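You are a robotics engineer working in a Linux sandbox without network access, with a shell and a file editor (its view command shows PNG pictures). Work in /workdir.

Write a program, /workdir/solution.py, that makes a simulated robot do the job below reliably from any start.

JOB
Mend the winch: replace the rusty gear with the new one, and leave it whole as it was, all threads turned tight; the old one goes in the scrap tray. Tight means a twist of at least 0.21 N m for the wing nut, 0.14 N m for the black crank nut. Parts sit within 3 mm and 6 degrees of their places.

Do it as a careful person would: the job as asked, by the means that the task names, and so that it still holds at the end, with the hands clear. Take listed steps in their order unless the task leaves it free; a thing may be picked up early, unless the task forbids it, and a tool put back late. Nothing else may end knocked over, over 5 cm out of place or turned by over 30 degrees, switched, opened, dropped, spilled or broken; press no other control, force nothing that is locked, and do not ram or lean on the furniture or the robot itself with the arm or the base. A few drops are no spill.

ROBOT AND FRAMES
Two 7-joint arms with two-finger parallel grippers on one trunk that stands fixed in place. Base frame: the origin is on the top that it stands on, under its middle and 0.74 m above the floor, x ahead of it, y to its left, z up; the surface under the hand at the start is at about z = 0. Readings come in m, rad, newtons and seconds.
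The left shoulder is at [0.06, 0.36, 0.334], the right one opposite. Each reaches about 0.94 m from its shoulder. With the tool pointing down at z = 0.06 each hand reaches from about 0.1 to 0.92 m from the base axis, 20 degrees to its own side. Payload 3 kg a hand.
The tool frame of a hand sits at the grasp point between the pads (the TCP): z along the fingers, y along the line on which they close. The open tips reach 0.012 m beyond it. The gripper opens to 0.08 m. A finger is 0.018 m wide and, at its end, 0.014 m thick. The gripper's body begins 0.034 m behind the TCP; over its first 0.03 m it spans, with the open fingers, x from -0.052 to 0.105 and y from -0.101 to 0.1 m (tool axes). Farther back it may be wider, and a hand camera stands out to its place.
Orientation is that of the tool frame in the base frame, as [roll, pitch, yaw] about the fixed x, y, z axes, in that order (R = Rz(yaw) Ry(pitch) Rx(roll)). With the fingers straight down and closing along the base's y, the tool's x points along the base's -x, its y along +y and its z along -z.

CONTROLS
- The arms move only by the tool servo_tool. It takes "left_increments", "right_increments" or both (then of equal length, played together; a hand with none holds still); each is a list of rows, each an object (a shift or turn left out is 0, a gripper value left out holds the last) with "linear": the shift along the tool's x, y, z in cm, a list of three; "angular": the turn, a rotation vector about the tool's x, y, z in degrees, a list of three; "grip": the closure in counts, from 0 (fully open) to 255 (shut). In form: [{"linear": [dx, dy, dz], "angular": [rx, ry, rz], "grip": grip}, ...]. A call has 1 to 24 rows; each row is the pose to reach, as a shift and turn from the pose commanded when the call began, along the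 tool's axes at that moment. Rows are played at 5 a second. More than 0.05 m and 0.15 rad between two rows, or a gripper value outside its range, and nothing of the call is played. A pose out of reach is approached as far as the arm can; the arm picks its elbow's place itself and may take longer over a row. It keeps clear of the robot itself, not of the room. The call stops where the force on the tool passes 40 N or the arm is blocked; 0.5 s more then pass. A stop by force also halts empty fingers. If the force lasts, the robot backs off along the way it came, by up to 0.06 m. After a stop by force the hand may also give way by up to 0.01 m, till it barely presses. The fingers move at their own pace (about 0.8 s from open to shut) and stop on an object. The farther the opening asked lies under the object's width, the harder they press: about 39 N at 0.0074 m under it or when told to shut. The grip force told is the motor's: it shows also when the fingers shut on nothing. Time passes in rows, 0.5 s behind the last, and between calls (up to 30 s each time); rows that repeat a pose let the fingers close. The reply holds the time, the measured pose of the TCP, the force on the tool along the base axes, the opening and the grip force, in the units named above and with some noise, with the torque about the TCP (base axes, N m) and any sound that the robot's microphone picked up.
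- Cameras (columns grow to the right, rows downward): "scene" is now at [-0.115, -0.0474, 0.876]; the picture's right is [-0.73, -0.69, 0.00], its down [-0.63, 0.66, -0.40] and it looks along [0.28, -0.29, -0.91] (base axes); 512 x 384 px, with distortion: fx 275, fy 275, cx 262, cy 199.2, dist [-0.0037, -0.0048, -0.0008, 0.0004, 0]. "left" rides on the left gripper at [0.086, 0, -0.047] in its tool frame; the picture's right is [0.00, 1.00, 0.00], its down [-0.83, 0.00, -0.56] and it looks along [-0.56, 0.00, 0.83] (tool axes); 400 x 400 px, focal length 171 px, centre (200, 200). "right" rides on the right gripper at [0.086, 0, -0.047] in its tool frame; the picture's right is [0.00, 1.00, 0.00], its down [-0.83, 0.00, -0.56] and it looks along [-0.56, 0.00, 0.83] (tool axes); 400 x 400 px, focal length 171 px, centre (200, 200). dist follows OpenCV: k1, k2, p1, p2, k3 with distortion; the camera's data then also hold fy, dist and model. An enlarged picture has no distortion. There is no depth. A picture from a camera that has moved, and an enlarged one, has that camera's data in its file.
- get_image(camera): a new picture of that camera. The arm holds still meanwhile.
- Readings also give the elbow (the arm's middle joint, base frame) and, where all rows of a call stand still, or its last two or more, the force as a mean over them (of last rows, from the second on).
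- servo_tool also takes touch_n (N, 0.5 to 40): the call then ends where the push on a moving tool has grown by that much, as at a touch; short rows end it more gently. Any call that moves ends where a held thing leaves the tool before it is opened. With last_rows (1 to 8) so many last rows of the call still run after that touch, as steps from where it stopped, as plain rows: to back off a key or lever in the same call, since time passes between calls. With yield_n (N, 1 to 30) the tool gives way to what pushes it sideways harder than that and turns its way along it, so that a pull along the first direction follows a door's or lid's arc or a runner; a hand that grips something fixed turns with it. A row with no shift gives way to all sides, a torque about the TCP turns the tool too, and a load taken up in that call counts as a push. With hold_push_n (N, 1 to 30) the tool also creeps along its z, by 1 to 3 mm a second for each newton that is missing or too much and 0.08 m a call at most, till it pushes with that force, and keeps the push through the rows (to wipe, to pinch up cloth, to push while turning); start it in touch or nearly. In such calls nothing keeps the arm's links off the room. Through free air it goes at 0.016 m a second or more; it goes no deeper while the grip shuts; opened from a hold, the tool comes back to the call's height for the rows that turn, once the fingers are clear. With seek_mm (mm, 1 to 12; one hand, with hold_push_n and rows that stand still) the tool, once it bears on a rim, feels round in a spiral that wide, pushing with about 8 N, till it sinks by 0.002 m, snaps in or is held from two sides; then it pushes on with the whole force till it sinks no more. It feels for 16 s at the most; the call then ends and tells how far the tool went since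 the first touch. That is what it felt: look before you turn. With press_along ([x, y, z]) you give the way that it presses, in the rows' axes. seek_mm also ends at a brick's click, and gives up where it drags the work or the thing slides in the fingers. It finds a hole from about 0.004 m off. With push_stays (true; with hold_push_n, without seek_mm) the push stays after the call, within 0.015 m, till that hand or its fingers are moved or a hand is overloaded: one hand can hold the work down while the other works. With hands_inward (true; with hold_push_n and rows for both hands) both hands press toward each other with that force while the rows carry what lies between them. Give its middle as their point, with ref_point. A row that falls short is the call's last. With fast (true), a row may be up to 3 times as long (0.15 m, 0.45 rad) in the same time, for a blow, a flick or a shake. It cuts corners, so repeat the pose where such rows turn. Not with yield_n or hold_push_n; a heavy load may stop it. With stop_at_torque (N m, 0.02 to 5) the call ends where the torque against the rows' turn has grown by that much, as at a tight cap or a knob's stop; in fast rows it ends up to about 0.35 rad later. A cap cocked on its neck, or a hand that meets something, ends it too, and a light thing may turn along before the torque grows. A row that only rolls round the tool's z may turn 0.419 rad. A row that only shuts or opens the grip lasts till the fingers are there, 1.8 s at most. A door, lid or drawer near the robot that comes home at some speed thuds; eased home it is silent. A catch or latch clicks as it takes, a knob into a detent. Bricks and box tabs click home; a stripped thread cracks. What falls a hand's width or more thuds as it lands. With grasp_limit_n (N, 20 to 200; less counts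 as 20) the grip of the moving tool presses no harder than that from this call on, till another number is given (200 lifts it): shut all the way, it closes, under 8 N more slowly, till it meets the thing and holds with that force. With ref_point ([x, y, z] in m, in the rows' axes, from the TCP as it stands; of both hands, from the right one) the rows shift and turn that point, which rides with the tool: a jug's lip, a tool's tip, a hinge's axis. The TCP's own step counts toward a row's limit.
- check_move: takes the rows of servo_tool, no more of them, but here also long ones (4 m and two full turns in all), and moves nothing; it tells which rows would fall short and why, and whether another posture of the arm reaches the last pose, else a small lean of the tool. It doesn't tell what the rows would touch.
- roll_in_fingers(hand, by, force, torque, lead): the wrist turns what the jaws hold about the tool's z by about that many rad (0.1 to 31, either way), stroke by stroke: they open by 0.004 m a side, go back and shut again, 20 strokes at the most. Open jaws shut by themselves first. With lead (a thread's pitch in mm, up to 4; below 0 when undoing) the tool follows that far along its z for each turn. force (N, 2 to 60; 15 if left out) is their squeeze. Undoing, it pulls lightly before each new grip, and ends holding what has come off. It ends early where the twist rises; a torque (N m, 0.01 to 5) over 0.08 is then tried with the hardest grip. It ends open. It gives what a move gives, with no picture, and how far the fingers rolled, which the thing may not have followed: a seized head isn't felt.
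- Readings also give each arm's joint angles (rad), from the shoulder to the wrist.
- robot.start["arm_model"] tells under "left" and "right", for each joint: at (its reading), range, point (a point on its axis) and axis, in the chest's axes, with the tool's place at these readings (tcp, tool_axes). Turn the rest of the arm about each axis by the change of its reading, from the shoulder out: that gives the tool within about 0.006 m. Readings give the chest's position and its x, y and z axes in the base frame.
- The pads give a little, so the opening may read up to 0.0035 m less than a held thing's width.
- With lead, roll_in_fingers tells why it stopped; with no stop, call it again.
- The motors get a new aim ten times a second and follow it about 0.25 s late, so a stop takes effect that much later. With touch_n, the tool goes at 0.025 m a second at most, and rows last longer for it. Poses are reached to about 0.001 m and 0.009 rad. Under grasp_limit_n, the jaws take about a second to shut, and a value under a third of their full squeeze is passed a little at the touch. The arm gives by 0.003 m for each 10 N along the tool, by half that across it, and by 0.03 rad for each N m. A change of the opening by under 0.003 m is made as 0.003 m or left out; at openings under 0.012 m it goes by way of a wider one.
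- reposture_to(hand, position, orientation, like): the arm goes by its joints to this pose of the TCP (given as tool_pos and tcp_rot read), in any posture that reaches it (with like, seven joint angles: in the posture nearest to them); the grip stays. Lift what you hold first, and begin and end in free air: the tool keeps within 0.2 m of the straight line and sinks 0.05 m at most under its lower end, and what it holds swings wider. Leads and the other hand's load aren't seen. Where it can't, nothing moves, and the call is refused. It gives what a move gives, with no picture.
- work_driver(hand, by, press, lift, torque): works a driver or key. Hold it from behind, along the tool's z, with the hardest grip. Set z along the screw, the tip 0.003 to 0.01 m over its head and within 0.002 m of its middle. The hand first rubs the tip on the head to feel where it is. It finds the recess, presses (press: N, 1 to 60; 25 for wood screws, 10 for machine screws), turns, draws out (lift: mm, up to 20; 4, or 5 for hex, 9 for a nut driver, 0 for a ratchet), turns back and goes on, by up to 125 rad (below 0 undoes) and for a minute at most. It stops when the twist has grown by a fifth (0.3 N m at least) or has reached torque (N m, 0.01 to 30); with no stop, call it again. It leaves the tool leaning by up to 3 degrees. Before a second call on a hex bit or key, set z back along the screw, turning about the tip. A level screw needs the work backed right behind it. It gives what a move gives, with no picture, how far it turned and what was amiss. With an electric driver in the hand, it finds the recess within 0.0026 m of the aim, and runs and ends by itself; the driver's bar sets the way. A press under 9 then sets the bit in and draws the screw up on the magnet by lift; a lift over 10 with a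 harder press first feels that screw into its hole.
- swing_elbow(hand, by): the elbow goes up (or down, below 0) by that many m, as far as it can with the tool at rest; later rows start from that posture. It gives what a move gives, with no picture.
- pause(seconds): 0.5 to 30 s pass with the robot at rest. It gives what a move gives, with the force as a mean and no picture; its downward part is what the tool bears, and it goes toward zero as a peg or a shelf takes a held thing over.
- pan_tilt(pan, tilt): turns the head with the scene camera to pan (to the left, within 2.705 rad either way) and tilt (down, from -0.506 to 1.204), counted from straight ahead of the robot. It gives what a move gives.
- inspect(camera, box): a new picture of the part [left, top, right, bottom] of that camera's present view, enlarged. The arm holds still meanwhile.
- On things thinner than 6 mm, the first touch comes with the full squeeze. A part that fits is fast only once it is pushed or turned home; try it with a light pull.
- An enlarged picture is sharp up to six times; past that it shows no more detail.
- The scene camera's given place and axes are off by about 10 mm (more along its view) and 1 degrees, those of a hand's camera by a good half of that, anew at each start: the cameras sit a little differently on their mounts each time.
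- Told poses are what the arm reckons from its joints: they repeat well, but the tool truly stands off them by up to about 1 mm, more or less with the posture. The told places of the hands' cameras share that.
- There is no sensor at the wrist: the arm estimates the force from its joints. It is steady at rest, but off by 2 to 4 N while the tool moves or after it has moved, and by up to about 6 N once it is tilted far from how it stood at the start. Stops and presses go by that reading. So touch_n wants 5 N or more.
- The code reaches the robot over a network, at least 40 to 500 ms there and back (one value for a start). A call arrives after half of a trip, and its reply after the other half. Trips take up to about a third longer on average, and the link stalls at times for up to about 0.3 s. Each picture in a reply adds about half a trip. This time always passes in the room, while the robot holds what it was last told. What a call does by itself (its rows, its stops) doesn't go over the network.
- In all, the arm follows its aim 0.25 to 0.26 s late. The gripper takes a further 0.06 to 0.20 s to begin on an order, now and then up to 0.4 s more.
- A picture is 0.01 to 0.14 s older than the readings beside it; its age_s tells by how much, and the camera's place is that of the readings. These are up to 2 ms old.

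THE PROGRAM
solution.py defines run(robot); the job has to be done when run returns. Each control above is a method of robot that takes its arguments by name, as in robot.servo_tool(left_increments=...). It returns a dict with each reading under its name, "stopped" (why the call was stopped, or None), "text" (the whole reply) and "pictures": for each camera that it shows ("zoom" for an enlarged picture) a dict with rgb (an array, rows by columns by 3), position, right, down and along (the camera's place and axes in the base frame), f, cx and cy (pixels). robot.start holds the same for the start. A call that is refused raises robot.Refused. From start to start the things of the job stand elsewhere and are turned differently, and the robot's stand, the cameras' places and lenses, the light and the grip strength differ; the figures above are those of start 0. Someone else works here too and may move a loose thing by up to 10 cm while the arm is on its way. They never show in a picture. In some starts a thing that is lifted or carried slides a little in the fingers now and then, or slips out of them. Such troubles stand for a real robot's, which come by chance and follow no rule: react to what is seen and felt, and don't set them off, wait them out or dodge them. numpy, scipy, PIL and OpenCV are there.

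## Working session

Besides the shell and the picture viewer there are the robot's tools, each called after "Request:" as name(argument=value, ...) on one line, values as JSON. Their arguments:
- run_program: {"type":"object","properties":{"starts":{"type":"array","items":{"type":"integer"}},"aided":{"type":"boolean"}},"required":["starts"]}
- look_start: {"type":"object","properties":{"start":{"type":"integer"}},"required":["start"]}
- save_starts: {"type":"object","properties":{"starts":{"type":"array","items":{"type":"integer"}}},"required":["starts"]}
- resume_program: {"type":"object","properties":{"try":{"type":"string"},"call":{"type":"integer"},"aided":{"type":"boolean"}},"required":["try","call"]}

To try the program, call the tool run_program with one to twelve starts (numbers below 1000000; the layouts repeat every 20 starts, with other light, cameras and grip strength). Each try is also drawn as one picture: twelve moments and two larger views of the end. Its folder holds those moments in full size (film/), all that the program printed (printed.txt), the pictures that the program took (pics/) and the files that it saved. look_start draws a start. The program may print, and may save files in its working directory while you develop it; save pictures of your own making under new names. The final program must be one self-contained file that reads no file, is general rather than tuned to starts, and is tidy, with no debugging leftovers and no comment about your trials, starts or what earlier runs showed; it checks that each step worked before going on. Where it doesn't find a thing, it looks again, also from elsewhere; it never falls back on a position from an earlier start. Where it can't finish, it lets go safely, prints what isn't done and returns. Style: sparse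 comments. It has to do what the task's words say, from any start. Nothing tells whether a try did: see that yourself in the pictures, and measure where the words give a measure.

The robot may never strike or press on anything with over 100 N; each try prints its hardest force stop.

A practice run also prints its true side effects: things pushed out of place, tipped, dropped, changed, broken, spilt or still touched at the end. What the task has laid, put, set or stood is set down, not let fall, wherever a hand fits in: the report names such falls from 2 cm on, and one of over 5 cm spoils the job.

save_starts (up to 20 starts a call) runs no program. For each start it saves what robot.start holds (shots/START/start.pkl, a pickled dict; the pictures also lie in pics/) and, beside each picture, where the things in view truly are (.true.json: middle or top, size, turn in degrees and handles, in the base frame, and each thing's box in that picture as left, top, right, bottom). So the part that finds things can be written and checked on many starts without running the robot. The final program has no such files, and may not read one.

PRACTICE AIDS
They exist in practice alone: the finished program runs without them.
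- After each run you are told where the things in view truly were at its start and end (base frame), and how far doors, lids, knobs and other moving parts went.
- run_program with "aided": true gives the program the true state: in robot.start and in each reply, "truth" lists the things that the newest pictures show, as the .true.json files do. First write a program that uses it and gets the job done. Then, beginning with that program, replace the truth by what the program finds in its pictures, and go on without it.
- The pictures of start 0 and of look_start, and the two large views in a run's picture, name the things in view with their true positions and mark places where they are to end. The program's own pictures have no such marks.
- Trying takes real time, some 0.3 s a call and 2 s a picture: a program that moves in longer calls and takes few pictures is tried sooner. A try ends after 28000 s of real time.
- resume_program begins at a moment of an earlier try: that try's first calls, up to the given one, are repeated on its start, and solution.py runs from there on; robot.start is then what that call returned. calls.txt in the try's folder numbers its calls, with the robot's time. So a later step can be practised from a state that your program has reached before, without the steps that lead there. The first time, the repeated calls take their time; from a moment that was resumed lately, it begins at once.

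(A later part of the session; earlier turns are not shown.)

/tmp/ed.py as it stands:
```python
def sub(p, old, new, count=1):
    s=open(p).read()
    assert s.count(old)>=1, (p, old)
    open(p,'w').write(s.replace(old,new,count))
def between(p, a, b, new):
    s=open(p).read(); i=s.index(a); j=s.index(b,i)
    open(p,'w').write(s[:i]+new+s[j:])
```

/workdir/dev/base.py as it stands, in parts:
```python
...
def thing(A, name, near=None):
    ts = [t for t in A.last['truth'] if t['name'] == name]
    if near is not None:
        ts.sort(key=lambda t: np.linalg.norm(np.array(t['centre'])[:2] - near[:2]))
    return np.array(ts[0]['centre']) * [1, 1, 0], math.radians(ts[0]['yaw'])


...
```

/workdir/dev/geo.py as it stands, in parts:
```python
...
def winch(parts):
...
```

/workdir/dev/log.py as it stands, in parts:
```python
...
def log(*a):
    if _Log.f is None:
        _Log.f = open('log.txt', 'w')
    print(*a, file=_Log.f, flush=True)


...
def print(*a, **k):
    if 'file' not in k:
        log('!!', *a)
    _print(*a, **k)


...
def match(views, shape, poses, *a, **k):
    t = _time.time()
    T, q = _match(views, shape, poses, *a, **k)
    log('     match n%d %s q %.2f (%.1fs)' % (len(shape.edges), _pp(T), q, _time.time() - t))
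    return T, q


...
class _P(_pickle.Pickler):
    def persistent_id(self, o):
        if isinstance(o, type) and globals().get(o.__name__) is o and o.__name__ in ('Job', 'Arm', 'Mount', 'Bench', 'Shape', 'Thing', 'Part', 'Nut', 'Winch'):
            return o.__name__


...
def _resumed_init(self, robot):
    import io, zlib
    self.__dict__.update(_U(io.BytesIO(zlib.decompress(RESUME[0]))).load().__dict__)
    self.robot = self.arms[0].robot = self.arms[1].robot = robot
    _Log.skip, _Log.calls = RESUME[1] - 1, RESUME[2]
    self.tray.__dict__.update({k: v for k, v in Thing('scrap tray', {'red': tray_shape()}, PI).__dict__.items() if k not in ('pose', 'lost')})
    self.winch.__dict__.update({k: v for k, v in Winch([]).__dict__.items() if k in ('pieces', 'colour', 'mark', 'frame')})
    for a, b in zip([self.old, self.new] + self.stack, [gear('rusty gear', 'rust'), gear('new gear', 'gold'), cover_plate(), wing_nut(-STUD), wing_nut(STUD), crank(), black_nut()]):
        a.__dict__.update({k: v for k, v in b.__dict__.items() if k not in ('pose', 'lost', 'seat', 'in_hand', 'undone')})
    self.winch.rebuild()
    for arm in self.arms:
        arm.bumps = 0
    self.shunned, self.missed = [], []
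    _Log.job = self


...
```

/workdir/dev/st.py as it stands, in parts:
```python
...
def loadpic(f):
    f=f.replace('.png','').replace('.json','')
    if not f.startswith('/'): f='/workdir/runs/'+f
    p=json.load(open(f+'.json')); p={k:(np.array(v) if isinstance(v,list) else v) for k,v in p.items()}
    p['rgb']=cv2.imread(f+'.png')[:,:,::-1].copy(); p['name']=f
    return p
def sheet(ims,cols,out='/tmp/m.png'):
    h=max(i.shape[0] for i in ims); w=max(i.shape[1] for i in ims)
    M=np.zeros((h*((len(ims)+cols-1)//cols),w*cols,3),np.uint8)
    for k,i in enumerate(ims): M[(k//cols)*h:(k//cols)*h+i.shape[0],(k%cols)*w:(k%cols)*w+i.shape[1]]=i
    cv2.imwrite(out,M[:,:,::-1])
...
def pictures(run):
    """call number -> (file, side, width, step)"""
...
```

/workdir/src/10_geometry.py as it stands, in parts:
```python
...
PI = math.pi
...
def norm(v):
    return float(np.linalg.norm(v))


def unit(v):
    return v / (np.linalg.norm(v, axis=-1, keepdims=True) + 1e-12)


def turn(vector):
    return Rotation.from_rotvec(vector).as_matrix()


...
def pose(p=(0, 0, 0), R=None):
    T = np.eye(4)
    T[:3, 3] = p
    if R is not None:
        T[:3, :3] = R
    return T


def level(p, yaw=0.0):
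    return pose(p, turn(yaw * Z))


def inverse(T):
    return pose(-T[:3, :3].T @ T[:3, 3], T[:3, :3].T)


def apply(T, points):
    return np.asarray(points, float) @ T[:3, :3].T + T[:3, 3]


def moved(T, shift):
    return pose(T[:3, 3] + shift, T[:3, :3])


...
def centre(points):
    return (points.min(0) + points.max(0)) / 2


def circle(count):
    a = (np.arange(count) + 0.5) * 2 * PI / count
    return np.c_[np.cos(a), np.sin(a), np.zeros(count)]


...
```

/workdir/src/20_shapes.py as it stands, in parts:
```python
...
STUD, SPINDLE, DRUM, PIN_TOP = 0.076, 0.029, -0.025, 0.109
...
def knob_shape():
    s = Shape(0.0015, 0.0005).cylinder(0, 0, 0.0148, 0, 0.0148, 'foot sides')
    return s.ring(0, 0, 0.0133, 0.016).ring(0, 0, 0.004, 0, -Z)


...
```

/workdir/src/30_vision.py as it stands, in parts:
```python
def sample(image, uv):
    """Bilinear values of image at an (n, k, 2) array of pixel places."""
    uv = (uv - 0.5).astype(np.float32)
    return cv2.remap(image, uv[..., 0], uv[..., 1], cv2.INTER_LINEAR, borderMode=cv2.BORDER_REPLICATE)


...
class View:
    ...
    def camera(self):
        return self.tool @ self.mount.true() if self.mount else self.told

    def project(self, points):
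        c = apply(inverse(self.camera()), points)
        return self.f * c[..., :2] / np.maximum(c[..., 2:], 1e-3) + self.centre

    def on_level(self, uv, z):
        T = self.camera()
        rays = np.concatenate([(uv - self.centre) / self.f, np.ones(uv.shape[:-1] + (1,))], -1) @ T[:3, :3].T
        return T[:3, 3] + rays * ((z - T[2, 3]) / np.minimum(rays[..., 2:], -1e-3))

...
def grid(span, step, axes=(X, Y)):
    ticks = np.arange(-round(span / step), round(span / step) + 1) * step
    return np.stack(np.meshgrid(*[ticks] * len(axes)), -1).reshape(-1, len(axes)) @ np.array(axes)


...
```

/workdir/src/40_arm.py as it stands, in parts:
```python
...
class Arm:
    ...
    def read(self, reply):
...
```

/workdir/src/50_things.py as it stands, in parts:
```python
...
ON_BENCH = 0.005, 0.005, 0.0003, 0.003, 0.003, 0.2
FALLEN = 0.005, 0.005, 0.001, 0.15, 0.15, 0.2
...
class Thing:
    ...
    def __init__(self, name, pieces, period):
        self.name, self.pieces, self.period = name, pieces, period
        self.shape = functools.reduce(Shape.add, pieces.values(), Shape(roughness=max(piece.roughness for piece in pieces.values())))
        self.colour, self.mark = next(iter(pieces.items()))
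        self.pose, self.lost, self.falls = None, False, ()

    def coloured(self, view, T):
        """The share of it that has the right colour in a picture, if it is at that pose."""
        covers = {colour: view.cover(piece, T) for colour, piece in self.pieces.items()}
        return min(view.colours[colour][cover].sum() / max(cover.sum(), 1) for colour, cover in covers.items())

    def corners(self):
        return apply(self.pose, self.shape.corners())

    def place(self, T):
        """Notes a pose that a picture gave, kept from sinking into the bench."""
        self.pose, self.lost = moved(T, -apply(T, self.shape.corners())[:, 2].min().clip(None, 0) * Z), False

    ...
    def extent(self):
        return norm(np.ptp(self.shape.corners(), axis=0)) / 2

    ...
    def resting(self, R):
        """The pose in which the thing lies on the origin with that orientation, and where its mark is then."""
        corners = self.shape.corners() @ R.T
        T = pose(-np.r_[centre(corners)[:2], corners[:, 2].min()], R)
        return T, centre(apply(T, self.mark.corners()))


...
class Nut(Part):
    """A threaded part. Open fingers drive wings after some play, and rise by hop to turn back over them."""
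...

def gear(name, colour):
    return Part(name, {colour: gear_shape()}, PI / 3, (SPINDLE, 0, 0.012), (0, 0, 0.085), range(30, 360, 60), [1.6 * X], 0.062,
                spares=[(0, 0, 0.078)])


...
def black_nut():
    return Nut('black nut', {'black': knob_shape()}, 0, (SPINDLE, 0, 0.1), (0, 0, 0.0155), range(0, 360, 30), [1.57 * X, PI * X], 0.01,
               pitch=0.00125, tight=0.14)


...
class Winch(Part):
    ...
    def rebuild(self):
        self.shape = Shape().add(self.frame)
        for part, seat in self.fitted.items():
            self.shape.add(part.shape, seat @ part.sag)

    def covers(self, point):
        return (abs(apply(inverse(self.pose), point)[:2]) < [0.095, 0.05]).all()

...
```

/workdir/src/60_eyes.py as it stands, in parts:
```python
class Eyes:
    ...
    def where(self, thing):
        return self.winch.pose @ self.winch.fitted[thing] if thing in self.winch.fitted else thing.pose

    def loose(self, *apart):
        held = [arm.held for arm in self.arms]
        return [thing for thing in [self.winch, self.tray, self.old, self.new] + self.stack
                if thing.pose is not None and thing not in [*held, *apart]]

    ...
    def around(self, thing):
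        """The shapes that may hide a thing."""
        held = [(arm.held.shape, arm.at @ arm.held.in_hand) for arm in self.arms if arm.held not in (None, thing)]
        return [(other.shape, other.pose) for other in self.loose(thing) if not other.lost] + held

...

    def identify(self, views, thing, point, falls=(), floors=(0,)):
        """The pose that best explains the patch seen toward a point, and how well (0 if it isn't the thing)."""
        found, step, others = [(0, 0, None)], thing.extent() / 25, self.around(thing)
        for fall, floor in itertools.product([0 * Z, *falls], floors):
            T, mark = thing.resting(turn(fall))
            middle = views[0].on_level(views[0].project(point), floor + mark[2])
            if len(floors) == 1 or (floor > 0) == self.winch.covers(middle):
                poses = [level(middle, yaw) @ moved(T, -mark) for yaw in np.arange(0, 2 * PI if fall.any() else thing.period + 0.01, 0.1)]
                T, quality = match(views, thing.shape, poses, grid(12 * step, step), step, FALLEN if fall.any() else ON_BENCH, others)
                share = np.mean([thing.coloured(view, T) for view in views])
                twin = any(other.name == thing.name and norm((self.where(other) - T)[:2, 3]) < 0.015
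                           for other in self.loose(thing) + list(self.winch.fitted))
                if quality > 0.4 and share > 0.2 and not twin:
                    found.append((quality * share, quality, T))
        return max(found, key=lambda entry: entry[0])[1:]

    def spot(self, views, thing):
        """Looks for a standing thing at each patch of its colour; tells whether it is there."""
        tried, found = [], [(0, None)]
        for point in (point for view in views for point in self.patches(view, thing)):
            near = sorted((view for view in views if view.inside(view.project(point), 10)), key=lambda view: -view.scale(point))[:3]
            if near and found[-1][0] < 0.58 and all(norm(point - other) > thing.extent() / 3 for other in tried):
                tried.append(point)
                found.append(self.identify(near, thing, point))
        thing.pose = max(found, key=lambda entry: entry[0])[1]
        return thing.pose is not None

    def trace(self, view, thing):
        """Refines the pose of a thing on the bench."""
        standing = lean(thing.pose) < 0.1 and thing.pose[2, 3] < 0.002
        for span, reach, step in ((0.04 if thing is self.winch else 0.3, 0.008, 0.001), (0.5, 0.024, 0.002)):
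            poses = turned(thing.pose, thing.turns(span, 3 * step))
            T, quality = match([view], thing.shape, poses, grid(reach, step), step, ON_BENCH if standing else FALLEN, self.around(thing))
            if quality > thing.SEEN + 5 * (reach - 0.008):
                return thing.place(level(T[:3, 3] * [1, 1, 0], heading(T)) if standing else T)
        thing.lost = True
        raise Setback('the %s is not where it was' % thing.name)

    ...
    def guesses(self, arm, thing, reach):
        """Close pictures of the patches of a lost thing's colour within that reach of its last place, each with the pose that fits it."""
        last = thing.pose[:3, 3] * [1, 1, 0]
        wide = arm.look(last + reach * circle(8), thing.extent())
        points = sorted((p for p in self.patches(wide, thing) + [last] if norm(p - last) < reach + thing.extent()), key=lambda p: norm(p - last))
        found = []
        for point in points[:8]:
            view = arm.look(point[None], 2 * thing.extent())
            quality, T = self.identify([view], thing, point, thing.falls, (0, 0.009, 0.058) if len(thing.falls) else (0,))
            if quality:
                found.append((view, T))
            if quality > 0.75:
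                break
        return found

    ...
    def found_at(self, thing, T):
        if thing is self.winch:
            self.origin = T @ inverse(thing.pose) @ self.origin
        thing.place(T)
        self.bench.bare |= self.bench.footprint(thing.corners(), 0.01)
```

```bash
cd /workdir && cat > /tmp/e.py <<'E'
exec(open('/tmp/ed.py').read())
p='src/50_things.py'
sub(p,"""        self.pose, self.lost, self.falls = None, False, ()
""","""        self.pose, self.lost, self.falls = None, False, ()
        self.faint = 0.0  # by how much less will do, where it has proved hard to make out
""")
sub(p,"""    def corners(self):
        return apply(self.pose""","""    def belied(self, view, T):
        \"\"\"Tells whether a picture rules out a pose that its outline fits.\"\"\"
        return False

    def corners(self):
        return apply(self.pose""")
sub(p,"""def gear(name, colour):""",'''class CapNut(Nut):
    def belied(self, view, T):
        """It looks alike from both ends, but for the dark hole in its foot."""
        facing = unit(apply(inverse(T), view.camera()[:3, 3]) - 0.008 * Z)[2]
        end = 0.016 * (facing > 0) * Z
        hole, face = (np.median(sample(view.image, view.project(apply(T, end + radius * circle(12))))) for radius in (0.0015, 0.008))
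        return abs(facing) > 0.4 and (hole < 0.6 * face) == (facing > 0)


def gear(name, colour):''')
sub(p,"""    return Nut('black nut', {'black': knob_shape()}, 0, (SPINDLE, 0, 0.1), (0, 0, 0.0155), range(0, 360, 30), [1.57 * X, PI * X], 0.01,
               pitch""","""    return CapNut('black nut', {'black': knob_shape()}, 0, (SPINDLE, 0, 0.1), (0, 0, 0.0155), range(0, 360, 30),
                  [1.57 * X, PI * X], 0.01, pitch""")
p='src/60_eyes.py'
between(p,"    def identify(self","    def spot(",'''    def floors(self, thing, point):
        """The heights at which a fallen part may lie there: on the winch's foot or plate, on the bench, or on a small part."""
        if self.winch.covers(point):
            return 0.009, 0.058
        return (0, 0.016) if any(norm((other.pose[:3, 3] - point)[:2]) < thing.extent() for other in self.loose(thing, self.winch)) else (0,)

    def identify(self, views, thing, point, falls=()):
        """The pose that best explains the patch seen toward a point, and how well (0 if it isn't the thing)."""
        found, step, others = [(0, 0, None)], thing.extent() / 25, self.around(thing)
        for fall, floor in itertools.product([0 * Z, *falls], (0, 0.009, 0.016, 0.058) if len(falls) else (0,)):
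            T, mark = thing.resting(turn(fall))
            middle = views[0].on_level(views[0].project(point), floor + mark[2])
            if not len(falls) or floor in self.floors(thing, middle):
                poses = [level(middle, yaw) @ moved(T, -mark) for yaw in np.arange(0, 2 * PI if fall.any() else thing.period + 0.01, 0.1)]
                T, quality = match(views, thing.shape, poses, grid(12 * step, step), step, FALLEN if fall.any() else ON_BENCH, others)
                share = np.mean([thing.coloured(view, T) for view in views])
                twin = any(other.name == thing.name and norm((self.where(other) - T)[:2, 3]) < 0.015
                           for other in self.loose(thing) + list(self.winch.fitted))
                if quality > 0.4 and share > 0.2 and not twin and not thing.belied(views[0], T):
                    found.append((quality * share, quality, T))
        return max(found, key=lambda entry: entry[0])[1:]

''')
sub(p,"thing.falls, (0, 0.009, 0.058) if len(thing.falls) else (0,))","thing.falls)")
sub(p,"if quality > thing.SEEN + 5 * (reach - 0.008):","if quality > thing.SEEN - thing.faint + 5 * (reach - 0.008) and not thing.belied(view, T):")
sub(p,"""        thing.place(T)
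""","""        stayed = norm(centre(apply(T, thing.shape.corners())) - centre(thing.corners())) < 0.005
        thing.faint = min(thing.faint + 0.05, 0.15) * stayed
        thing.place(T)
""")
E
python3 /tmp/e.py; sed -i "s/'Part', 'Nut', 'Winch')/'Part', 'Nut', 'CapNut', 'Winch')/" dev/log.py
python3 - <<'E'
exec(open('/tmp/ed.py').read())
for p in ('/workdir/dev/log.py','/workdir/dev/st.py'):
    sub(p,"    self.winch.rebuild()\n","    self.winch.rebuild()\n    self.winch.faint, self.knob.__class__ = 0.0, CapNut\n")
E
grep -n "def sample" -A8 src/30_vision.py; dev/build.sh dev/log.py dev/x_fault.py
```

```text
3:def sample(image, uv):
4-    """Bilinear values of image at an (n, k, 2) array of pixel places."""
5-    uv = (uv - 0.5).astype(np.float32)
6-    return cv2.remap(image, uv[..., 0], uv[..., 1], cv2.INTER_LINEAR, borderMode=cv2.BORDER_REPLICATE)
7-
8-
9-def colours(image):
10-    """Masks of the colours that matter, judged against the bench's wood."""
11-    logs = np.log(image + 8)
2160 solution.py
```

Request:
run_program(starts=[264,268,271,273,276,277,278,279,262,265,269,272], aided=true)

```text
start 264: the program ran to its end; ended at 1637 s after 826 calls; force stops 1, the hardest at 40 N; side effects: none; picture: runs/070_start264/film.png
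truly, at the start (base frame, m): winch frame middle [0.263, 0.213, 0.055], turned -107.0 degrees; new gear middle [0.321, 0.057, 0.044], turned 31.0 degrees; winch cover plate middle [0.263, 0.213, 0.06], turned -107.0 degrees; winch crank middle [0.288, 0.175, 0.106], turned -107.0 degrees; wing nut middle [0.285, 0.286, 0.067], turned -107.0 degrees; black crank nut middle [0.254, 0.185, 0.108], turned -107.0 degrees; winch scrap top [0.263, -0.165, 0.004], turned -174.0 degrees; leaflet middle [0.473, 0.249, 0.133], turned -94.0 degrees; oil can middle [0.63, 0.58, 0.093], turned -75.0 degrees
truly, at the end (base frame, m): winch frame middle [0.251, 0.216, 0.055], turned -103.0 degrees; new gear middle [0.244, 0.188, 0.056], turned 75.0 degrees; winch cover plate middle [0.251, 0.217, 0.06], turned -102.0 degrees; winch crank middle [0.278, 0.178, 0.106], turned -106.0 degrees; wing nut middle [0.268, 0.29, 0.067], turned -17.0 degrees; wing nut middle [0.234, 0.142, 0.067], turned -14.0 degrees; black crank nut middle [0.244, 0.188, 0.108], turned 82.0 degrees; rusty gear middle [0.286, -0.178, 0.048], turned -84.0 degrees; winch scrap top [0.264, -0.166, 0.004], turned -174.0 degrees; wire brush middle [0.62, -0.32, 0.02], turned -98.0 degrees; scrap tray middle [0.264, -0.166, 0.018], turned -174.0 degrees; oil can middle [0.63, 0.58, 0.093], turned -75.0 degrees
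The winch is mended.
steps 17

start 268: the program ran to its end; ended at 1071 s after 521 calls; force stops 0; side effects: none; picture: runs/070_start268/film.png
truly, at the start (base frame, m): winch frame middle [0.316, -0.208, 0.055], turned -95.0 degrees; new gear middle [0.185, -0.333, 0.044], turned 71.0 degrees; winch cover plate middle [0.316, -0.208, 0.06], turned -95.0 degrees; winch crank middle [0.349, -0.24, 0.106], turned -95.0 degrees; wing nut middle [0.322, -0.132, 0.067], turned -95.0 degrees; wing nut middle [0.309, -0.283, 0.067], turned -95.0 degrees; black crank nut middle [0.313, -0.236, 0.108], turned -95.0 degrees; rusty gear middle [0.314, -0.236, 0.056], turned -95.0 degrees; winch scrap top [0.367, -0.605, 0.004], turned -118.0 degrees; leaflet middle [0.528, -0.206, 0.133], turned -90.0 degrees; oil can middle [0.58, 0.18, 0.093], turned -75.0 degrees; scrap tray middle [0.367, -0.605, 0.018], turned -118.0 degrees
truly, at the end (base frame, m): winch frame middle [0.316, -0.208, 0.055], turned -95.0 degrees; new gear middle [0.313, -0.237, 0.056], turned 25.0 degrees; winch cover plate middle [0.316, -0.208, 0.06], turned -95.0 degrees; winch crank middle [0.199, -0.137, 0.024], turned -119.0 degrees; wing nut middle [0.323, -0.132, 0.067], turned -56.0 degrees; wing nut middle [0.253, -0.185, 0.007], turned -180.0 degrees; black crank nut middle [0.287, -0.041, 0.008], turned -147.0 degrees; rusty gear middle [0.367, -0.604, 0.048], turned 152.0 degrees; winch scrap top [0.367, -0.605, 0.004], turned -118.0 degrees; leaflet middle [0.528, -0.206, 0.133], turned -90.0 degrees; scrap tray middle [0.367, -0.605, 0.018], turned -118.0 degrees; wire brush middle [0.57, -0.72, 0.02], turned -98.0 degrees
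Stopped: there is no way to get at the wing nut. Not done: fit the wing nut, fit the crank, fit the black nut, put the winch back, clear the hands.
steps 13

start 271: the program ran to its end; ended at 1912 s after 926 calls; force stops 0; side effects: none; picture: runs/070_start271/film.png
truly, at the start (base frame, m): winch frame middle [0.236, 0.117, 0.055], turned -56.0 degrees; new gear middle [0.408, -0.019, 0.044], turned -113.0 degrees; winch cover plate middle [0.236, 0.117, 0.06], turned -56.0 degrees; winch crank middle [0.281, 0.113, 0.106], turned -56.0 degrees; wing nut middle [0.194, 0.181, 0.067], turned -56.0 degrees; wing nut middle [0.278, 0.054, 0.067], turned -56.0 degrees; black crank nut middle [0.252, 0.093, 0.108], turned -56.0 degrees; rusty gear middle [0.252, 0.093, 0.056], turned -56.0 degrees; winch scrap top [0.233, -0.161, 0.004], turned -38.0 degrees; leaflet middle [0.592, -0.148, 0.133], turned -86.0 degrees; oil can middle [0.63, 0.38, 0.093], turned -75.0 degrees; scrap tray middle [0.233, -0.161, 0.018], turned -38.0 degrees
truly, at the end (base frame, m): winch frame middle [0.256, 0.083, 0.055], turned -58.0 degrees; new gear middle [0.271, 0.059, 0.056], turned -117.0 degrees; winch cover plate middle [0.255, 0.084, 0.06], turned -58.0 degrees; winch crank middle [0.301, 0.078, 0.105], turned -57.0 degrees; wing nut middle [0.215, 0.148, 0.067], turned 173.0 degrees; wing nut middle [0.296, 0.019, 0.067], turned 158.0 degrees; black crank nut middle [0.362, 0.096, 0.008], turned 146.0 degrees; rusty gear middle [0.233, -0.163, 0.048], turned -98.0 degrees; winch scrap top [0.233, -0.161, 0.004], turned -38.0 degrees; scrap tray middle [0.233, -0.161, 0.018], turned -38.0 degrees; leaflet middle [0.592, -0.148, 0.133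], turned -86.0 degrees; oil can middle [0.63, 0.38, 0.093], turned -75.0 degrees
Stopped: there is no way to get at the black nut. Not done: fit the black nut, put the winch back, clear the hands.
steps 15

start 273: the program ran to its end; ended at 1086 s after 510 calls; force stops 0; side effects: none; picture: runs/070_start273/film.png
truly, at the start (base frame, m): winch frame middle [0.213, 0.085, 0.055], turned -80.0 degrees; new gear middle [0.339, 0.052, 0.044], turned -90.0 degrees; winch cover plate middle [0.213, 0.085, 0.06], turned -80.0 degrees; winch crank middle [0.253, 0.062, 0.106], turned -80.0 degrees; black crank nut middle [0.218, 0.056, 0.108], turned -80.0 degrees; winch scrap top [0.262, -0.136, 0.004], turned 72.0 degrees; leaflet middle [0.501, 0.188, 0.133], turned -89.0 degrees; oil can middle [0.63, 0.58, 0.093], turned -75.0 degrees; wire brush middle [0.62, -0.32, 0.02], turned -98.0 degrees
truly, at the end (base frame, m): winch frame middle [0.21, 0.072, 0.055], turned -80.0 degrees; new gear middle [0.339, 0.052, 0.044], turned -90.0 degrees; winch cover plate middle [0.255, -0.071, 0.038], turned -93.0 degrees; winch crank middle [0.499, -0.177, 0.024], turned -120.0 degrees; wing nut middle [0.309, 0.281, 0.01], turned -60.0 degrees; black crank nut middle [0.289, 0.219, 0.008], turned 1.0 degrees; rusty gear middle [0.31, 0.159, 0.044], turned -90.0 degrees; winch scrap top [0.262, -0.136, 0.004], turned 72.0 degrees; leaflet middle [0.501, 0.188, 0.133], turned -89.0 degrees; scrap tray middle [0.262, -0.136, 0.018], turned 72.0 degrees; oil can middle [0.63, 0.58, 0.093], turned -75.0 degrees
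Stopped: too many setbacks. Not done: scrap the rusty gear, fit the new gear, fit the cover plate, fit the wing nut, fit the wing nut, fit the crank, fit the black nut, put the winch back, clear the hands.
steps 9

start 276: the program ran to its end; ended at 1475 s after 816 calls; force stops 0; side effects: none; picture: runs/070_start276/film.png
truly, at the start (base frame, m): winch frame middle [0.305, 0.074, 0.055], turned -118.0 degrees; new gear middle [0.255, -0.175, 0.044], turned -40.0 degrees; winch cover plate middle [0.305, 0.074, 0.06], turned -118.0 degrees; winch crank middle [0.323, 0.032, 0.106], turned -118.0 degrees; wing nut middle [0.34, 0.141, 0.067], turned -118.0 degrees; wing nut middle [0.27, 0.007, 0.067], turned -118.0 degrees; black crank nut middle [0.292, 0.048, 0.108], turned -118.0 degrees; winch scrap top [0.112, -0.153, 0.004], turned -169.0 degrees; leaflet middle [0.589, -0.09, 0.133], turned -81.0 degrees; oil can middle [0.63, 0.38, 0.093], turned -75.0 degrees
truly, at the end (base frame, m): winch frame middle [0.304, 0.074, 0.055], turned -117.0 degrees; new gear middle [0.291, 0.049, 0.056], turned 1.0 degrees; winch cover plate middle [0.305, 0.073, 0.06], turned -117.0 degrees; winch crank middle [0.322, 0.031, 0.106], turned -120.0 degrees; wing nut middle [0.339, 0.142, 0.067], turned -48.0 degrees; wing nut middle [0.27, 0.007, 0.067], turned -42.0 degrees; black crank nut middle [0.291, 0.048, 0.108], turned -128.0 degrees; rusty gear middle [0.125, -0.138, 0.048], turned -170.0 degrees; winch scrap top [0.106, -0.156, 0.004], turned -171.0 degrees; oil can middle [0.63, 0.38, 0.093], turned -75.0 degrees; wire brush middle [0.62, -0.52, 0.02], turned -98.0 degrees
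The winch is mended.
steps 17

start 277: the program ran to its end; ended at 1355 s after 803 calls; force stops 0; side effects: none; picture: runs/070_start277/film.png
truly, at the start (base frame, m): winch frame middle [0.297, 0.178, 0.055], turned -73.0 degrees; new gear middle [0.429, -0.031, 0.044], turned 134.0 degrees; winch cover plate middle [0.297, 0.178, 0.06], turned -73.0 degrees; winch crank middle [0.339, 0.161, 0.106], turned -73.0 degrees; wing nut middle [0.274, 0.251, 0.067], turned -73.0 degrees; wing nut middle [0.319, 0.106, 0.067], turned -73.0 degrees; black crank nut middle [0.305, 0.151, 0.108], turned -73.0 degrees; rusty gear middle [0.305, 0.151, 0.056], turned -73.0 degrees; winch scrap top [0.194, -0.086, 0.004], turned -137.0 degrees; leaflet middle [0.585, 0.08, 0.133], turned -86.0 degrees; oil can middle [0.63, 0.48, 0.093], turned -75.0 degrees
truly, at the end (base frame, m): winch frame middle [0.299, 0.175, 0.055], turned -73.0 degrees; new gear middle [0.307, 0.147, 0.056], turned 166.0 degrees; winch cover plate middle [0.298, 0.175, 0.06], turned -73.0 degrees; winch crank middle [0.341, 0.156, 0.106], turned -76.0 degrees; wing nut middle [0.277, 0.247, 0.067], turned 170.0 degrees; wing nut middle [0.321, 0.102, 0.067], turned -24.0 degrees; black crank nut middle [0.307, 0.147, 0.108], turned -73.0 degrees; rusty gear middle [0.184, -0.076, 0.048], turned -46.0 degrees; winch scrap top [0.194, -0.086, 0.004], turned -137.0 degrees; wire brush middle [0.62, -0.42, 0.02], turned -98.0 degrees
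The winch is mended.
steps 17

start 278: the program ran to its end; ended at 1723 s after 1044 calls; force stops 0; side effects: none; picture: runs/070_start278/film.png
truly, at the start (base frame, m): winch frame middle [0.121, -0.142, 0.055], turned -10.0 degrees; new gear middle [0.236, -0.359, 0.044], turned 143.0 degrees; winch cover plate middle [0.121, -0.142, 0.06], turned -10.0 degrees; winch crank middle [0.156, -0.113, 0.106], turned -10.0 degrees; black crank nut middle [0.15, -0.147, 0.108], turned -10.0 degrees; winch scrap top [0.181, -0.545, 0.004], turned -83.0 degrees; oil can middle [0.48, 0.13, 0.093], turned -75.0 degrees; leaflet middle [0.413, -0.246, 0.133], turned -95.0 degrees; scrap tray middle [0.181, -0.545, 0.018], turned -83.0 degrees; wire brush middle [0.47, -0.77, 0.02], turned -98.0 degrees
truly, at the end (base frame, m): winch frame middle [0.126, -0.142, 0.055], turned -5.0 degrees; new gear middle [0.154, -0.144, 0.056], turned -126.0 degrees; winch cover plate middle [0.126, -0.142, 0.06], turned -5.0 degrees; winch crank middle [0.159, -0.11, 0.106], turned -8.0 degrees; wing nut middle [0.05, -0.135, 0.067], turned 118.0 degrees; wing nut middle [0.201, -0.148, 0.067], turned 116.0 degrees; black crank nut middle [0.155, -0.144, 0.108], turned -4.0 degrees; rusty gear middle [0.181, -0.545, 0.048], turned 127.0 degrees; winch scrap top [0.181, -0.545, 0.004], turned -83.0 degrees; scrap tray middle [0.181, -0.545, 0.018], turned -83.0 degrees; wire brush middle [0.47, -0.77, 0.02], turned -98.0 degrees; oil can middle [0.48, 0.13, 0.093], turned -75.0 degrees
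The winch is mended.
steps 17

start 279: the program ran to its end; ended at 1579 s after 911 calls; force stops 0; side effects: none; picture: runs/070_start279/film.png
truly, at the start (base frame, m): winch frame middle [0.207, -0.067, 0.055], turned -148.0 degrees; new gear middle [0.327, -0.199, 0.044], turned -50.0 degrees; winch cover plate middle [0.207, -0.067, 0.06], turned -148.0 degrees; winch crank middle [0.201, -0.113, 0.106], turned -148.0 degrees; wing nut middle [0.271, -0.027, 0.067], turned -148.0 degrees; wing nut middle [0.142, -0.108, 0.067], turned -148.0 degrees; black crank nut middle [0.182, -0.083, 0.108], turned -148.0 degrees; winch scrap top [0.279, -0.416, 0.004], turned -48.0 degrees; leaflet middle [0.532, -0.236, 0.133], turned -94.0 degrees; oil can middle [0.58, 0.18, 0.093], turned -75.0 degrees; scrap tray middle [0.279, -0.416, 0.018], turned -48.0 degrees
truly, at the end (base frame, m): winch frame middle [0.209, -0.067, 0.055], turned -148.0 degrees; new gear middle [0.184, -0.082, 0.056], turned -89.0 degrees; winch cover plate middle [0.209, -0.068, 0.06], turned -148.0 degrees; winch crank middle [0.202, -0.113, 0.106], turned -149.0 degrees; wing nut middle [0.274, -0.028, 0.067], turned 129.0 degrees; wing nut middle [0.144, -0.107, 0.067], turned -63.0 degrees; black crank nut middle [0.184, -0.083, 0.108], turned -144.0 degrees; rusty gear middle [0.304, -0.423, 0.048], turned 162.0 degrees; winch scrap top [0.279, -0.416, 0.004], turned -48.0 degrees; scrap tray middle [0.279, -0.416, 0.018], turned -48.0 degrees; oil can middle [0.58, 0.18, 0.093], turned -75.0 degrees; wire brush middle [0.57, -0.72, 0.02], turned -98.0 degrees
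The winch is mended.
steps 17

start 262: the program ran to its end; ended at 1413 s after 845 calls; force stops 0; side effects: none; picture: runs/070_start262/film.png
truly, at the start (base frame, m): winch frame middle [0.313, -0.315, 0.055], turned -79.0 degrees; new gear middle [0.402, -0.164, 0.044], turned 114.0 degrees; winch cover plate middle [0.313, -0.315, 0.06], turned -79.0 degrees; winch crank middle [0.353, -0.337, 0.106], turned -79.0 degrees; wing nut middle [0.298, -0.24, 0.067], turned -79.0 degrees; wing nut middle [0.327, -0.39, 0.067], turned -79.0 degrees; black crank nut middle [0.318, -0.343, 0.108], turned -79.0 degrees; rusty gear middle [0.318, -0.343, 0.056], turned -79.0 degrees; winch scrap top [0.232, -0.55, 0.004], turned -71.0 degrees; scrap tray middle [0.232, -0.55, 0.018], turned -71.0 degrees; leaflet middle [0.594, -0.271, 0.133], turned -92.0 degrees; oil can middle [0.63, 0.18, 0.093], turned -75.0 degrees
truly, at the end (base frame, m): winch frame middle [0.313, -0.307, 0.055], turned -80.0 degrees; new gear middle [0.318, -0.336, 0.056], turned 99.0 degrees; winch cover plate middle [0.313, -0.308, 0.06], turned -80.0 degrees; winch crank middle [0.353, -0.331, 0.106], turned -82.0 degrees; wing nut middle [0.3, -0.232, 0.067], turned -63.0 degrees; wing nut middle [0.327, -0.382, 0.067], turned -87.0 degrees; black crank nut middle [0.318, -0.336, 0.108], turned 75.0 degrees; rusty gear middle [0.253, -0.566, 0.048], turned -162.0 degrees; winch scrap top [0.232, -0.55, 0.004], turned -71.0 degrees; scrap tray middle [0.232, -0.55, 0.018], turned -71.0 degrees; oil can middle [0.63, 0.18, 0.093], turned -75.0 degrees
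The winch is mended.
steps 17

start 265: the program ran to its end; ended at 739 s after 381 calls; force stops 0; side effects: none; picture: runs/070_start265/film.png
truly, at the start (base frame, m): winch frame middle [0.337, 0.196, 0.055], turned -95.0 degrees; new gear middle [0.358, 0.058, 0.044], turned 88.0 degrees; winch cover plate middle [0.337, 0.196, 0.06], turned -95.0 degrees; winch crank middle [0.37, 0.164, 0.106], turned -95.0 degrees; wing nut middle [0.343, 0.272, 0.067], turned -95.0 degrees; wing nut middle [0.331, 0.12, 0.067], turned -95.0 degrees; black crank nut middle [0.334, 0.167, 0.108], turned -95.0 degrees; rusty gear middle [0.335, 0.167, 0.056], turned -95.0 degrees; winch scrap top [0.291, -0.176, 0.004], turned -85.0 degrees; leaflet middle [0.557, 0.156, 0.133], turned -86.0 degrees; oil can middle [0.63, 0.58, 0.093], turned -75.0 degrees; scrap tray middle [0.291, -0.176, 0.018], turned -85.0 degrees
truly, at the end (base frame, m): winch frame middle [0.336, 0.196, 0.055], turned -95.0 degrees; new gear middle [0.334, 0.167, 0.056], turned 84.0 degrees; winch cover plate middle [0.419, 0.196, 0.006], turned -96.0 degrees; winch crank middle [0.239, 0.037, 0.024], turned -59.0 degrees; wing nut middle [0.509, -0.181, 0.01], turned -120.0 degrees; wing nut middle [0.205, 0.12, 0.01], turned -44.0 degrees; black crank nut middle [0.209, 0.08, 0.008], turned 36.0 degrees; rusty gear middle [0.305, -0.174, 0.048], turned -115.0 degrees; winch scrap top [0.291, -0.176, 0.004], turned -85.0 degrees; leaflet middle [0.559, 0.156, 0.133], turned -86.0 degrees; oil can middle [0.63, 0.58, 0.093], turned -75.0 degrees
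Stopped: there is no way to get at the cover plate. Not done: fit the cover plate, fit the wing nut, fit the wing nut, fit the crank, fit the black nut, put the winch back, clear the hands.
steps 11

start 269: the program ran to its end; ended at 981 s after 563 calls; force stops 0; side effects: none; picture: runs/070_start269/film.png
truly, at the start (base frame, m): winch frame middle [0.29, 0.096, 0.055], turned -83.0 degrees; new gear middle [0.148, 0.059, 0.044], turned -73.0 degrees; winch cover plate middle [0.29, 0.096, 0.06], turned -83.0 degrees; winch crank middle [0.329, 0.072, 0.106], turned -83.0 degrees; wing nut middle [0.28, 0.172, 0.067], turned -83.0 degrees; wing nut middle [0.3, 0.021, 0.067], turned -83.0 degrees; black crank nut middle [0.294, 0.067, 0.108], turned -83.0 degrees; winch scrap top [0.182, -0.165, 0.004], turned -3.0 degrees; leaflet middle [0.52, -0.038, 0.133], turned -86.0 degrees; oil can middle [0.58, 0.43, 0.093], turned -75.0 degrees
truly, at the end (base frame, m): winch frame middle [0.289, 0.096, 0.055], turned -82.0 degrees; new gear middle [0.148, 0.059, 0.044], turned -73.0 degrees; winch cover plate middle [0.354, -0.114, 0.014], turned -95.0 degrees; winch crank middle [0.409, 0.33, 0.024], turned -30.0 degrees; wing nut middle [0.29, 0.241, 0.01], turned -90.0 degrees; wing nut middle [0.329, -0.142, 0.012], turned -5.0 degrees; black crank nut middle [0.331, 0.281, 0.008], turned -148.0 degrees; rusty gear middle [0.181, -0.161, 0.016], turned -64.0 degrees; winch scrap top [0.182, -0.165, 0.004], turned -3.0 degrees; scrap tray middle [0.182, -0.165, 0.018], turned -3.0 degrees; leaflet middle [0.52, -0.038, 0.133], turned -86.0 degrees; oil can middle [0.58, 0.43, 0.093], turned -75.0 degrees
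Stopped: too many setbacks. Not done: fit the new gear, fit the cover plate, fit the wing nut, fit the wing nut, fit the crank, fit the black nut, put the winch back, clear the hands.
steps 10

start 272: the program ran to its end; ended at 1032 s after 507 calls; force stops 0; side effects: winch wing is still touched; picture: runs/070_start272/film.png
truly, at the start (base frame, m): winch frame middle [0.239, 0.015, 0.055], turned -75.0 degrees; new gear middle [0.397, -0.225, 0.044], turned 94.0 degrees; winch cover plate middle [0.239, 0.015, 0.06], turned -75.0 degrees; winch crank middle [0.281, -0.004, 0.106], turned -75.0 degrees; wing nut middle [0.22, 0.088, 0.067], turned -75.0 degrees; wing nut middle [0.259, -0.059, 0.067], turned -75.0 degrees; black crank nut middle [0.247, -0.013, 0.108], turned -75.0 degrees; winch scrap top [0.342, -0.468, 0.004], turned -58.0 degrees; leaflet middle [0.59, -0.085, 0.133], turned -98.0 degrees; oil can middle [0.63, 0.28, 0.093], turned -75.0 degrees; scrap tray middle [0.342, -0.468, 0.018], turned -58.0 degrees; wire brush middle [0.62, -0.62, 0.02], turned -98.0 degrees
truly, at the end (base frame, m): winch frame middle [0.239, 0.013, 0.055], turned -76.0 degrees; new gear middle [0.246, -0.015, 0.056], turned 164.0 degrees; winch cover plate middle [0.238, 0.012, 0.06], turned -76.0 degrees; winch crank middle [0.424, 0.101, 0.024], turned -89.0 degrees; wing nut middle [0.332, 0.177, 0.321], turned -155.0 degrees; wing nut middle [0.371, -0.079, 0.01], turned 120.0 degrees; black crank nut middle [0.311, -0.161, 0.008], turned -175.0 degrees; rusty gear middle [0.353, -0.46, 0.048], turned -177.0 degrees; winch scrap top [0.342, -0.468, 0.004], turned -58.0 degrees; oil can middle [0.63, 0.28, 0.093], turned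 -75.0 degrees; leaflet middle [0.59, -0.085, 0.133], turned -98.0 degrees
Stopped: the wing nut is lost. Not done: fit the wing nut, fit the wing nut, fit the crank, fit the black nut, put the winch back, clear the hands.
steps 12
```

```bash
cd /workdir; for r in 268 271 273 265 269 272; do echo "#### $r"; grep -E '^== step|FAULT|^!! ' runs/070_start$r/log.txt | cut -c1-100 | awk '/^== step/{h=$0; next} {if(h){print h; h=""} print}' | uniq -c | sed 's/^ *//; s/!! Trying again://' ; done
```

```text
#### 268
1 == step 6 take_off wing nut after call 108
1 FAULT wing nut at [279.4 -189.0 83.6] yaw -52.4 lean 0.0
1  the wing nut slipped out of the fingers
1 == step 13 screw_on wing nut after call 518
1 !! Stopped: there is no way to get at the wing nut. Not done: fit the wing nut, fit the crank, fit t
1 !! steps 13
#### 271
1 == step 6 take_off wing nut after call 144
1 FAULT wing nut at [296.2 19.5 73.9] yaw -166.9 lean 0.0
1  the wing nut slipped out of the fingers
1 == step 7 take_off wing nut after call 232
1 FAULT wing nut at [214.7 147.4 73.8] yaw -152.0 lean 0.0
1  the wing nut slipped out of the fingers
1 == step 9 scrap after call 337
1  the right arm fell short
1 == step 11 put_on cover plate after call 428
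1 FAULT cover plate at [318.7 124.0 133.0] yaw -57.8 lean 0.0
1  the cover plate slipped out of the fingers
1 == step 12 screw_on wing nut after call 531
1  the wing nut did not catch the thread
1 == step 14 put_on crank after call 761
1  the crank slipped out of the fingers
1 == step 15 screw_on black nut after call 876
1  the black nut is not where it was
1 FAULT black nut at [353.4 94.2 144.1] yaw 147.3 lean 0.0
1  the black nut slipped out of the fingers
1 !! Stopped: there is no way to get at the black nut. Not done: fit the black nut, put the winch back
1 !! steps 15
#### 273
1 == step 4 take_off black nut after call 67
1 FAULT black nut at [216.2 44.0 116.9] yaw -156.1 lean 0.0
1  the black nut slipped out of the fingers
1 == step 6 take_off wing nut after call 147
1 FAULT wing nut at [223.3 -3.2 73.3] yaw -159.6 lean 0.0
1  the wing nut slipped out of the fingers
1 == step 8 take_off cover plate after call 310
1 FAULT cover plate at [263.2 -71.1 88.4] yaw -95.8 lean 0.3
1  the cover plate slipped out of the fingers
1 == step 9 scrap after call 341
8  the scrap tray is hard to reach
1 !! Stopped: too many setbacks. Not done: scrap the rusty gear, fit the new gear, fit the cover plate
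1 !! steps 9
#### 265
1 == step 5 take_off crank after call 97
1 FAULT crank at [334.3 167.4 98.0] yaw -94.1 lean 0.0
1  the crank slipped out of the fingers
1 == step 6 take_off wing nut after call 128
1 FAULT wing nut at [200.6 120.1 28.4] yaw 134.2 lean 0.0
1  the wing nut slipped out of the fingers
1 == step 11 put_on cover plate after call 335
1 FAULT cover plate at [397.5 190.9 166.5] yaw -95.1 lean 0.0
1  the cover plate slipped out of the fingers
1 !! Stopped: there is no way to get at the cover plate. Not done: fit the cover plate, fit the wing n
1 !! steps 11
#### 269
1 == step 6 take_off wing nut after call 119
1 FAULT wing nut at [331.3 -142.2 28.0] yaw 138.2 lean 0.0
1  the wing nut slipped out of the fingers
1 == step 8 take_off cover plate after call 259
1 FAULT cover plate at [349.9 -119.0 83.3] yaw -104.7 lean 0.2
1  the cover plate slipped out of the fingers
1 == step 9 scrap after call 335
1 FAULT rusty gear at [303.8 22.2 109.4] yaw -89.1 lean 0.0
1  the rusty gear slipped out of the fingers
1  the rusty gear is not where it was
1  the fingers came down on something beside the rusty gear
1 == step 10 put_on new gear after call 510
8  the right arm fell short
1 !! Stopped: too many setbacks. Not done: fit the new gear, fit the cover plate, fit the wing nut, fi
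1 !! steps 10
#### 272
1 == step 6 take_off wing nut after call 112
1 FAULT wing nut at [257.3 -59.7 82.1] yaw -168.3 lean 0.0
1  the wing nut slipped out of the fingers
1 == step 7 take_off wing nut after call 217
1 FAULT wing nut at [235.2 115.8 76.0] yaw 169.3 lean 0.0
1  the wing nut slipped out of the fingers
1 == step 12 screw_on wing nut after call 392
1 FAULT wing nut at [229.3 252.8 20.8] yaw 179.0 lean 90.4
1  the wing nut is not where it was
1 !! Stopped: the wing nut is lost. Not done: fit the wing nut, fit the wing nut, fit the crank, fit t
1 !! steps 12
```

```bash
cd /workdir && cat > /tmp/a.py <<'E'
exec(open('/workdir/dev/st.py').read())
ims=[]
for r in (268,271,273,265,269,272):
    P=pictures('070_start%d'%r); ks=sorted(P)
    # widest recent pictures
    c=[k for k in ks[-14:]]
    best=min(c,key=lambda k: loadpic(P[k][0])['f'])
    print(r,best,ks[-1]); ims+=[cv2.imread(P[k][0])[:,:,::-1] for k in (best,ks[-1])]
sheet(ims,4)
E
python3 /tmp/a.py
```

```text
268 403 450
271 876 923
273 463 507
265 346 377
269 458 510
272 488 504
```

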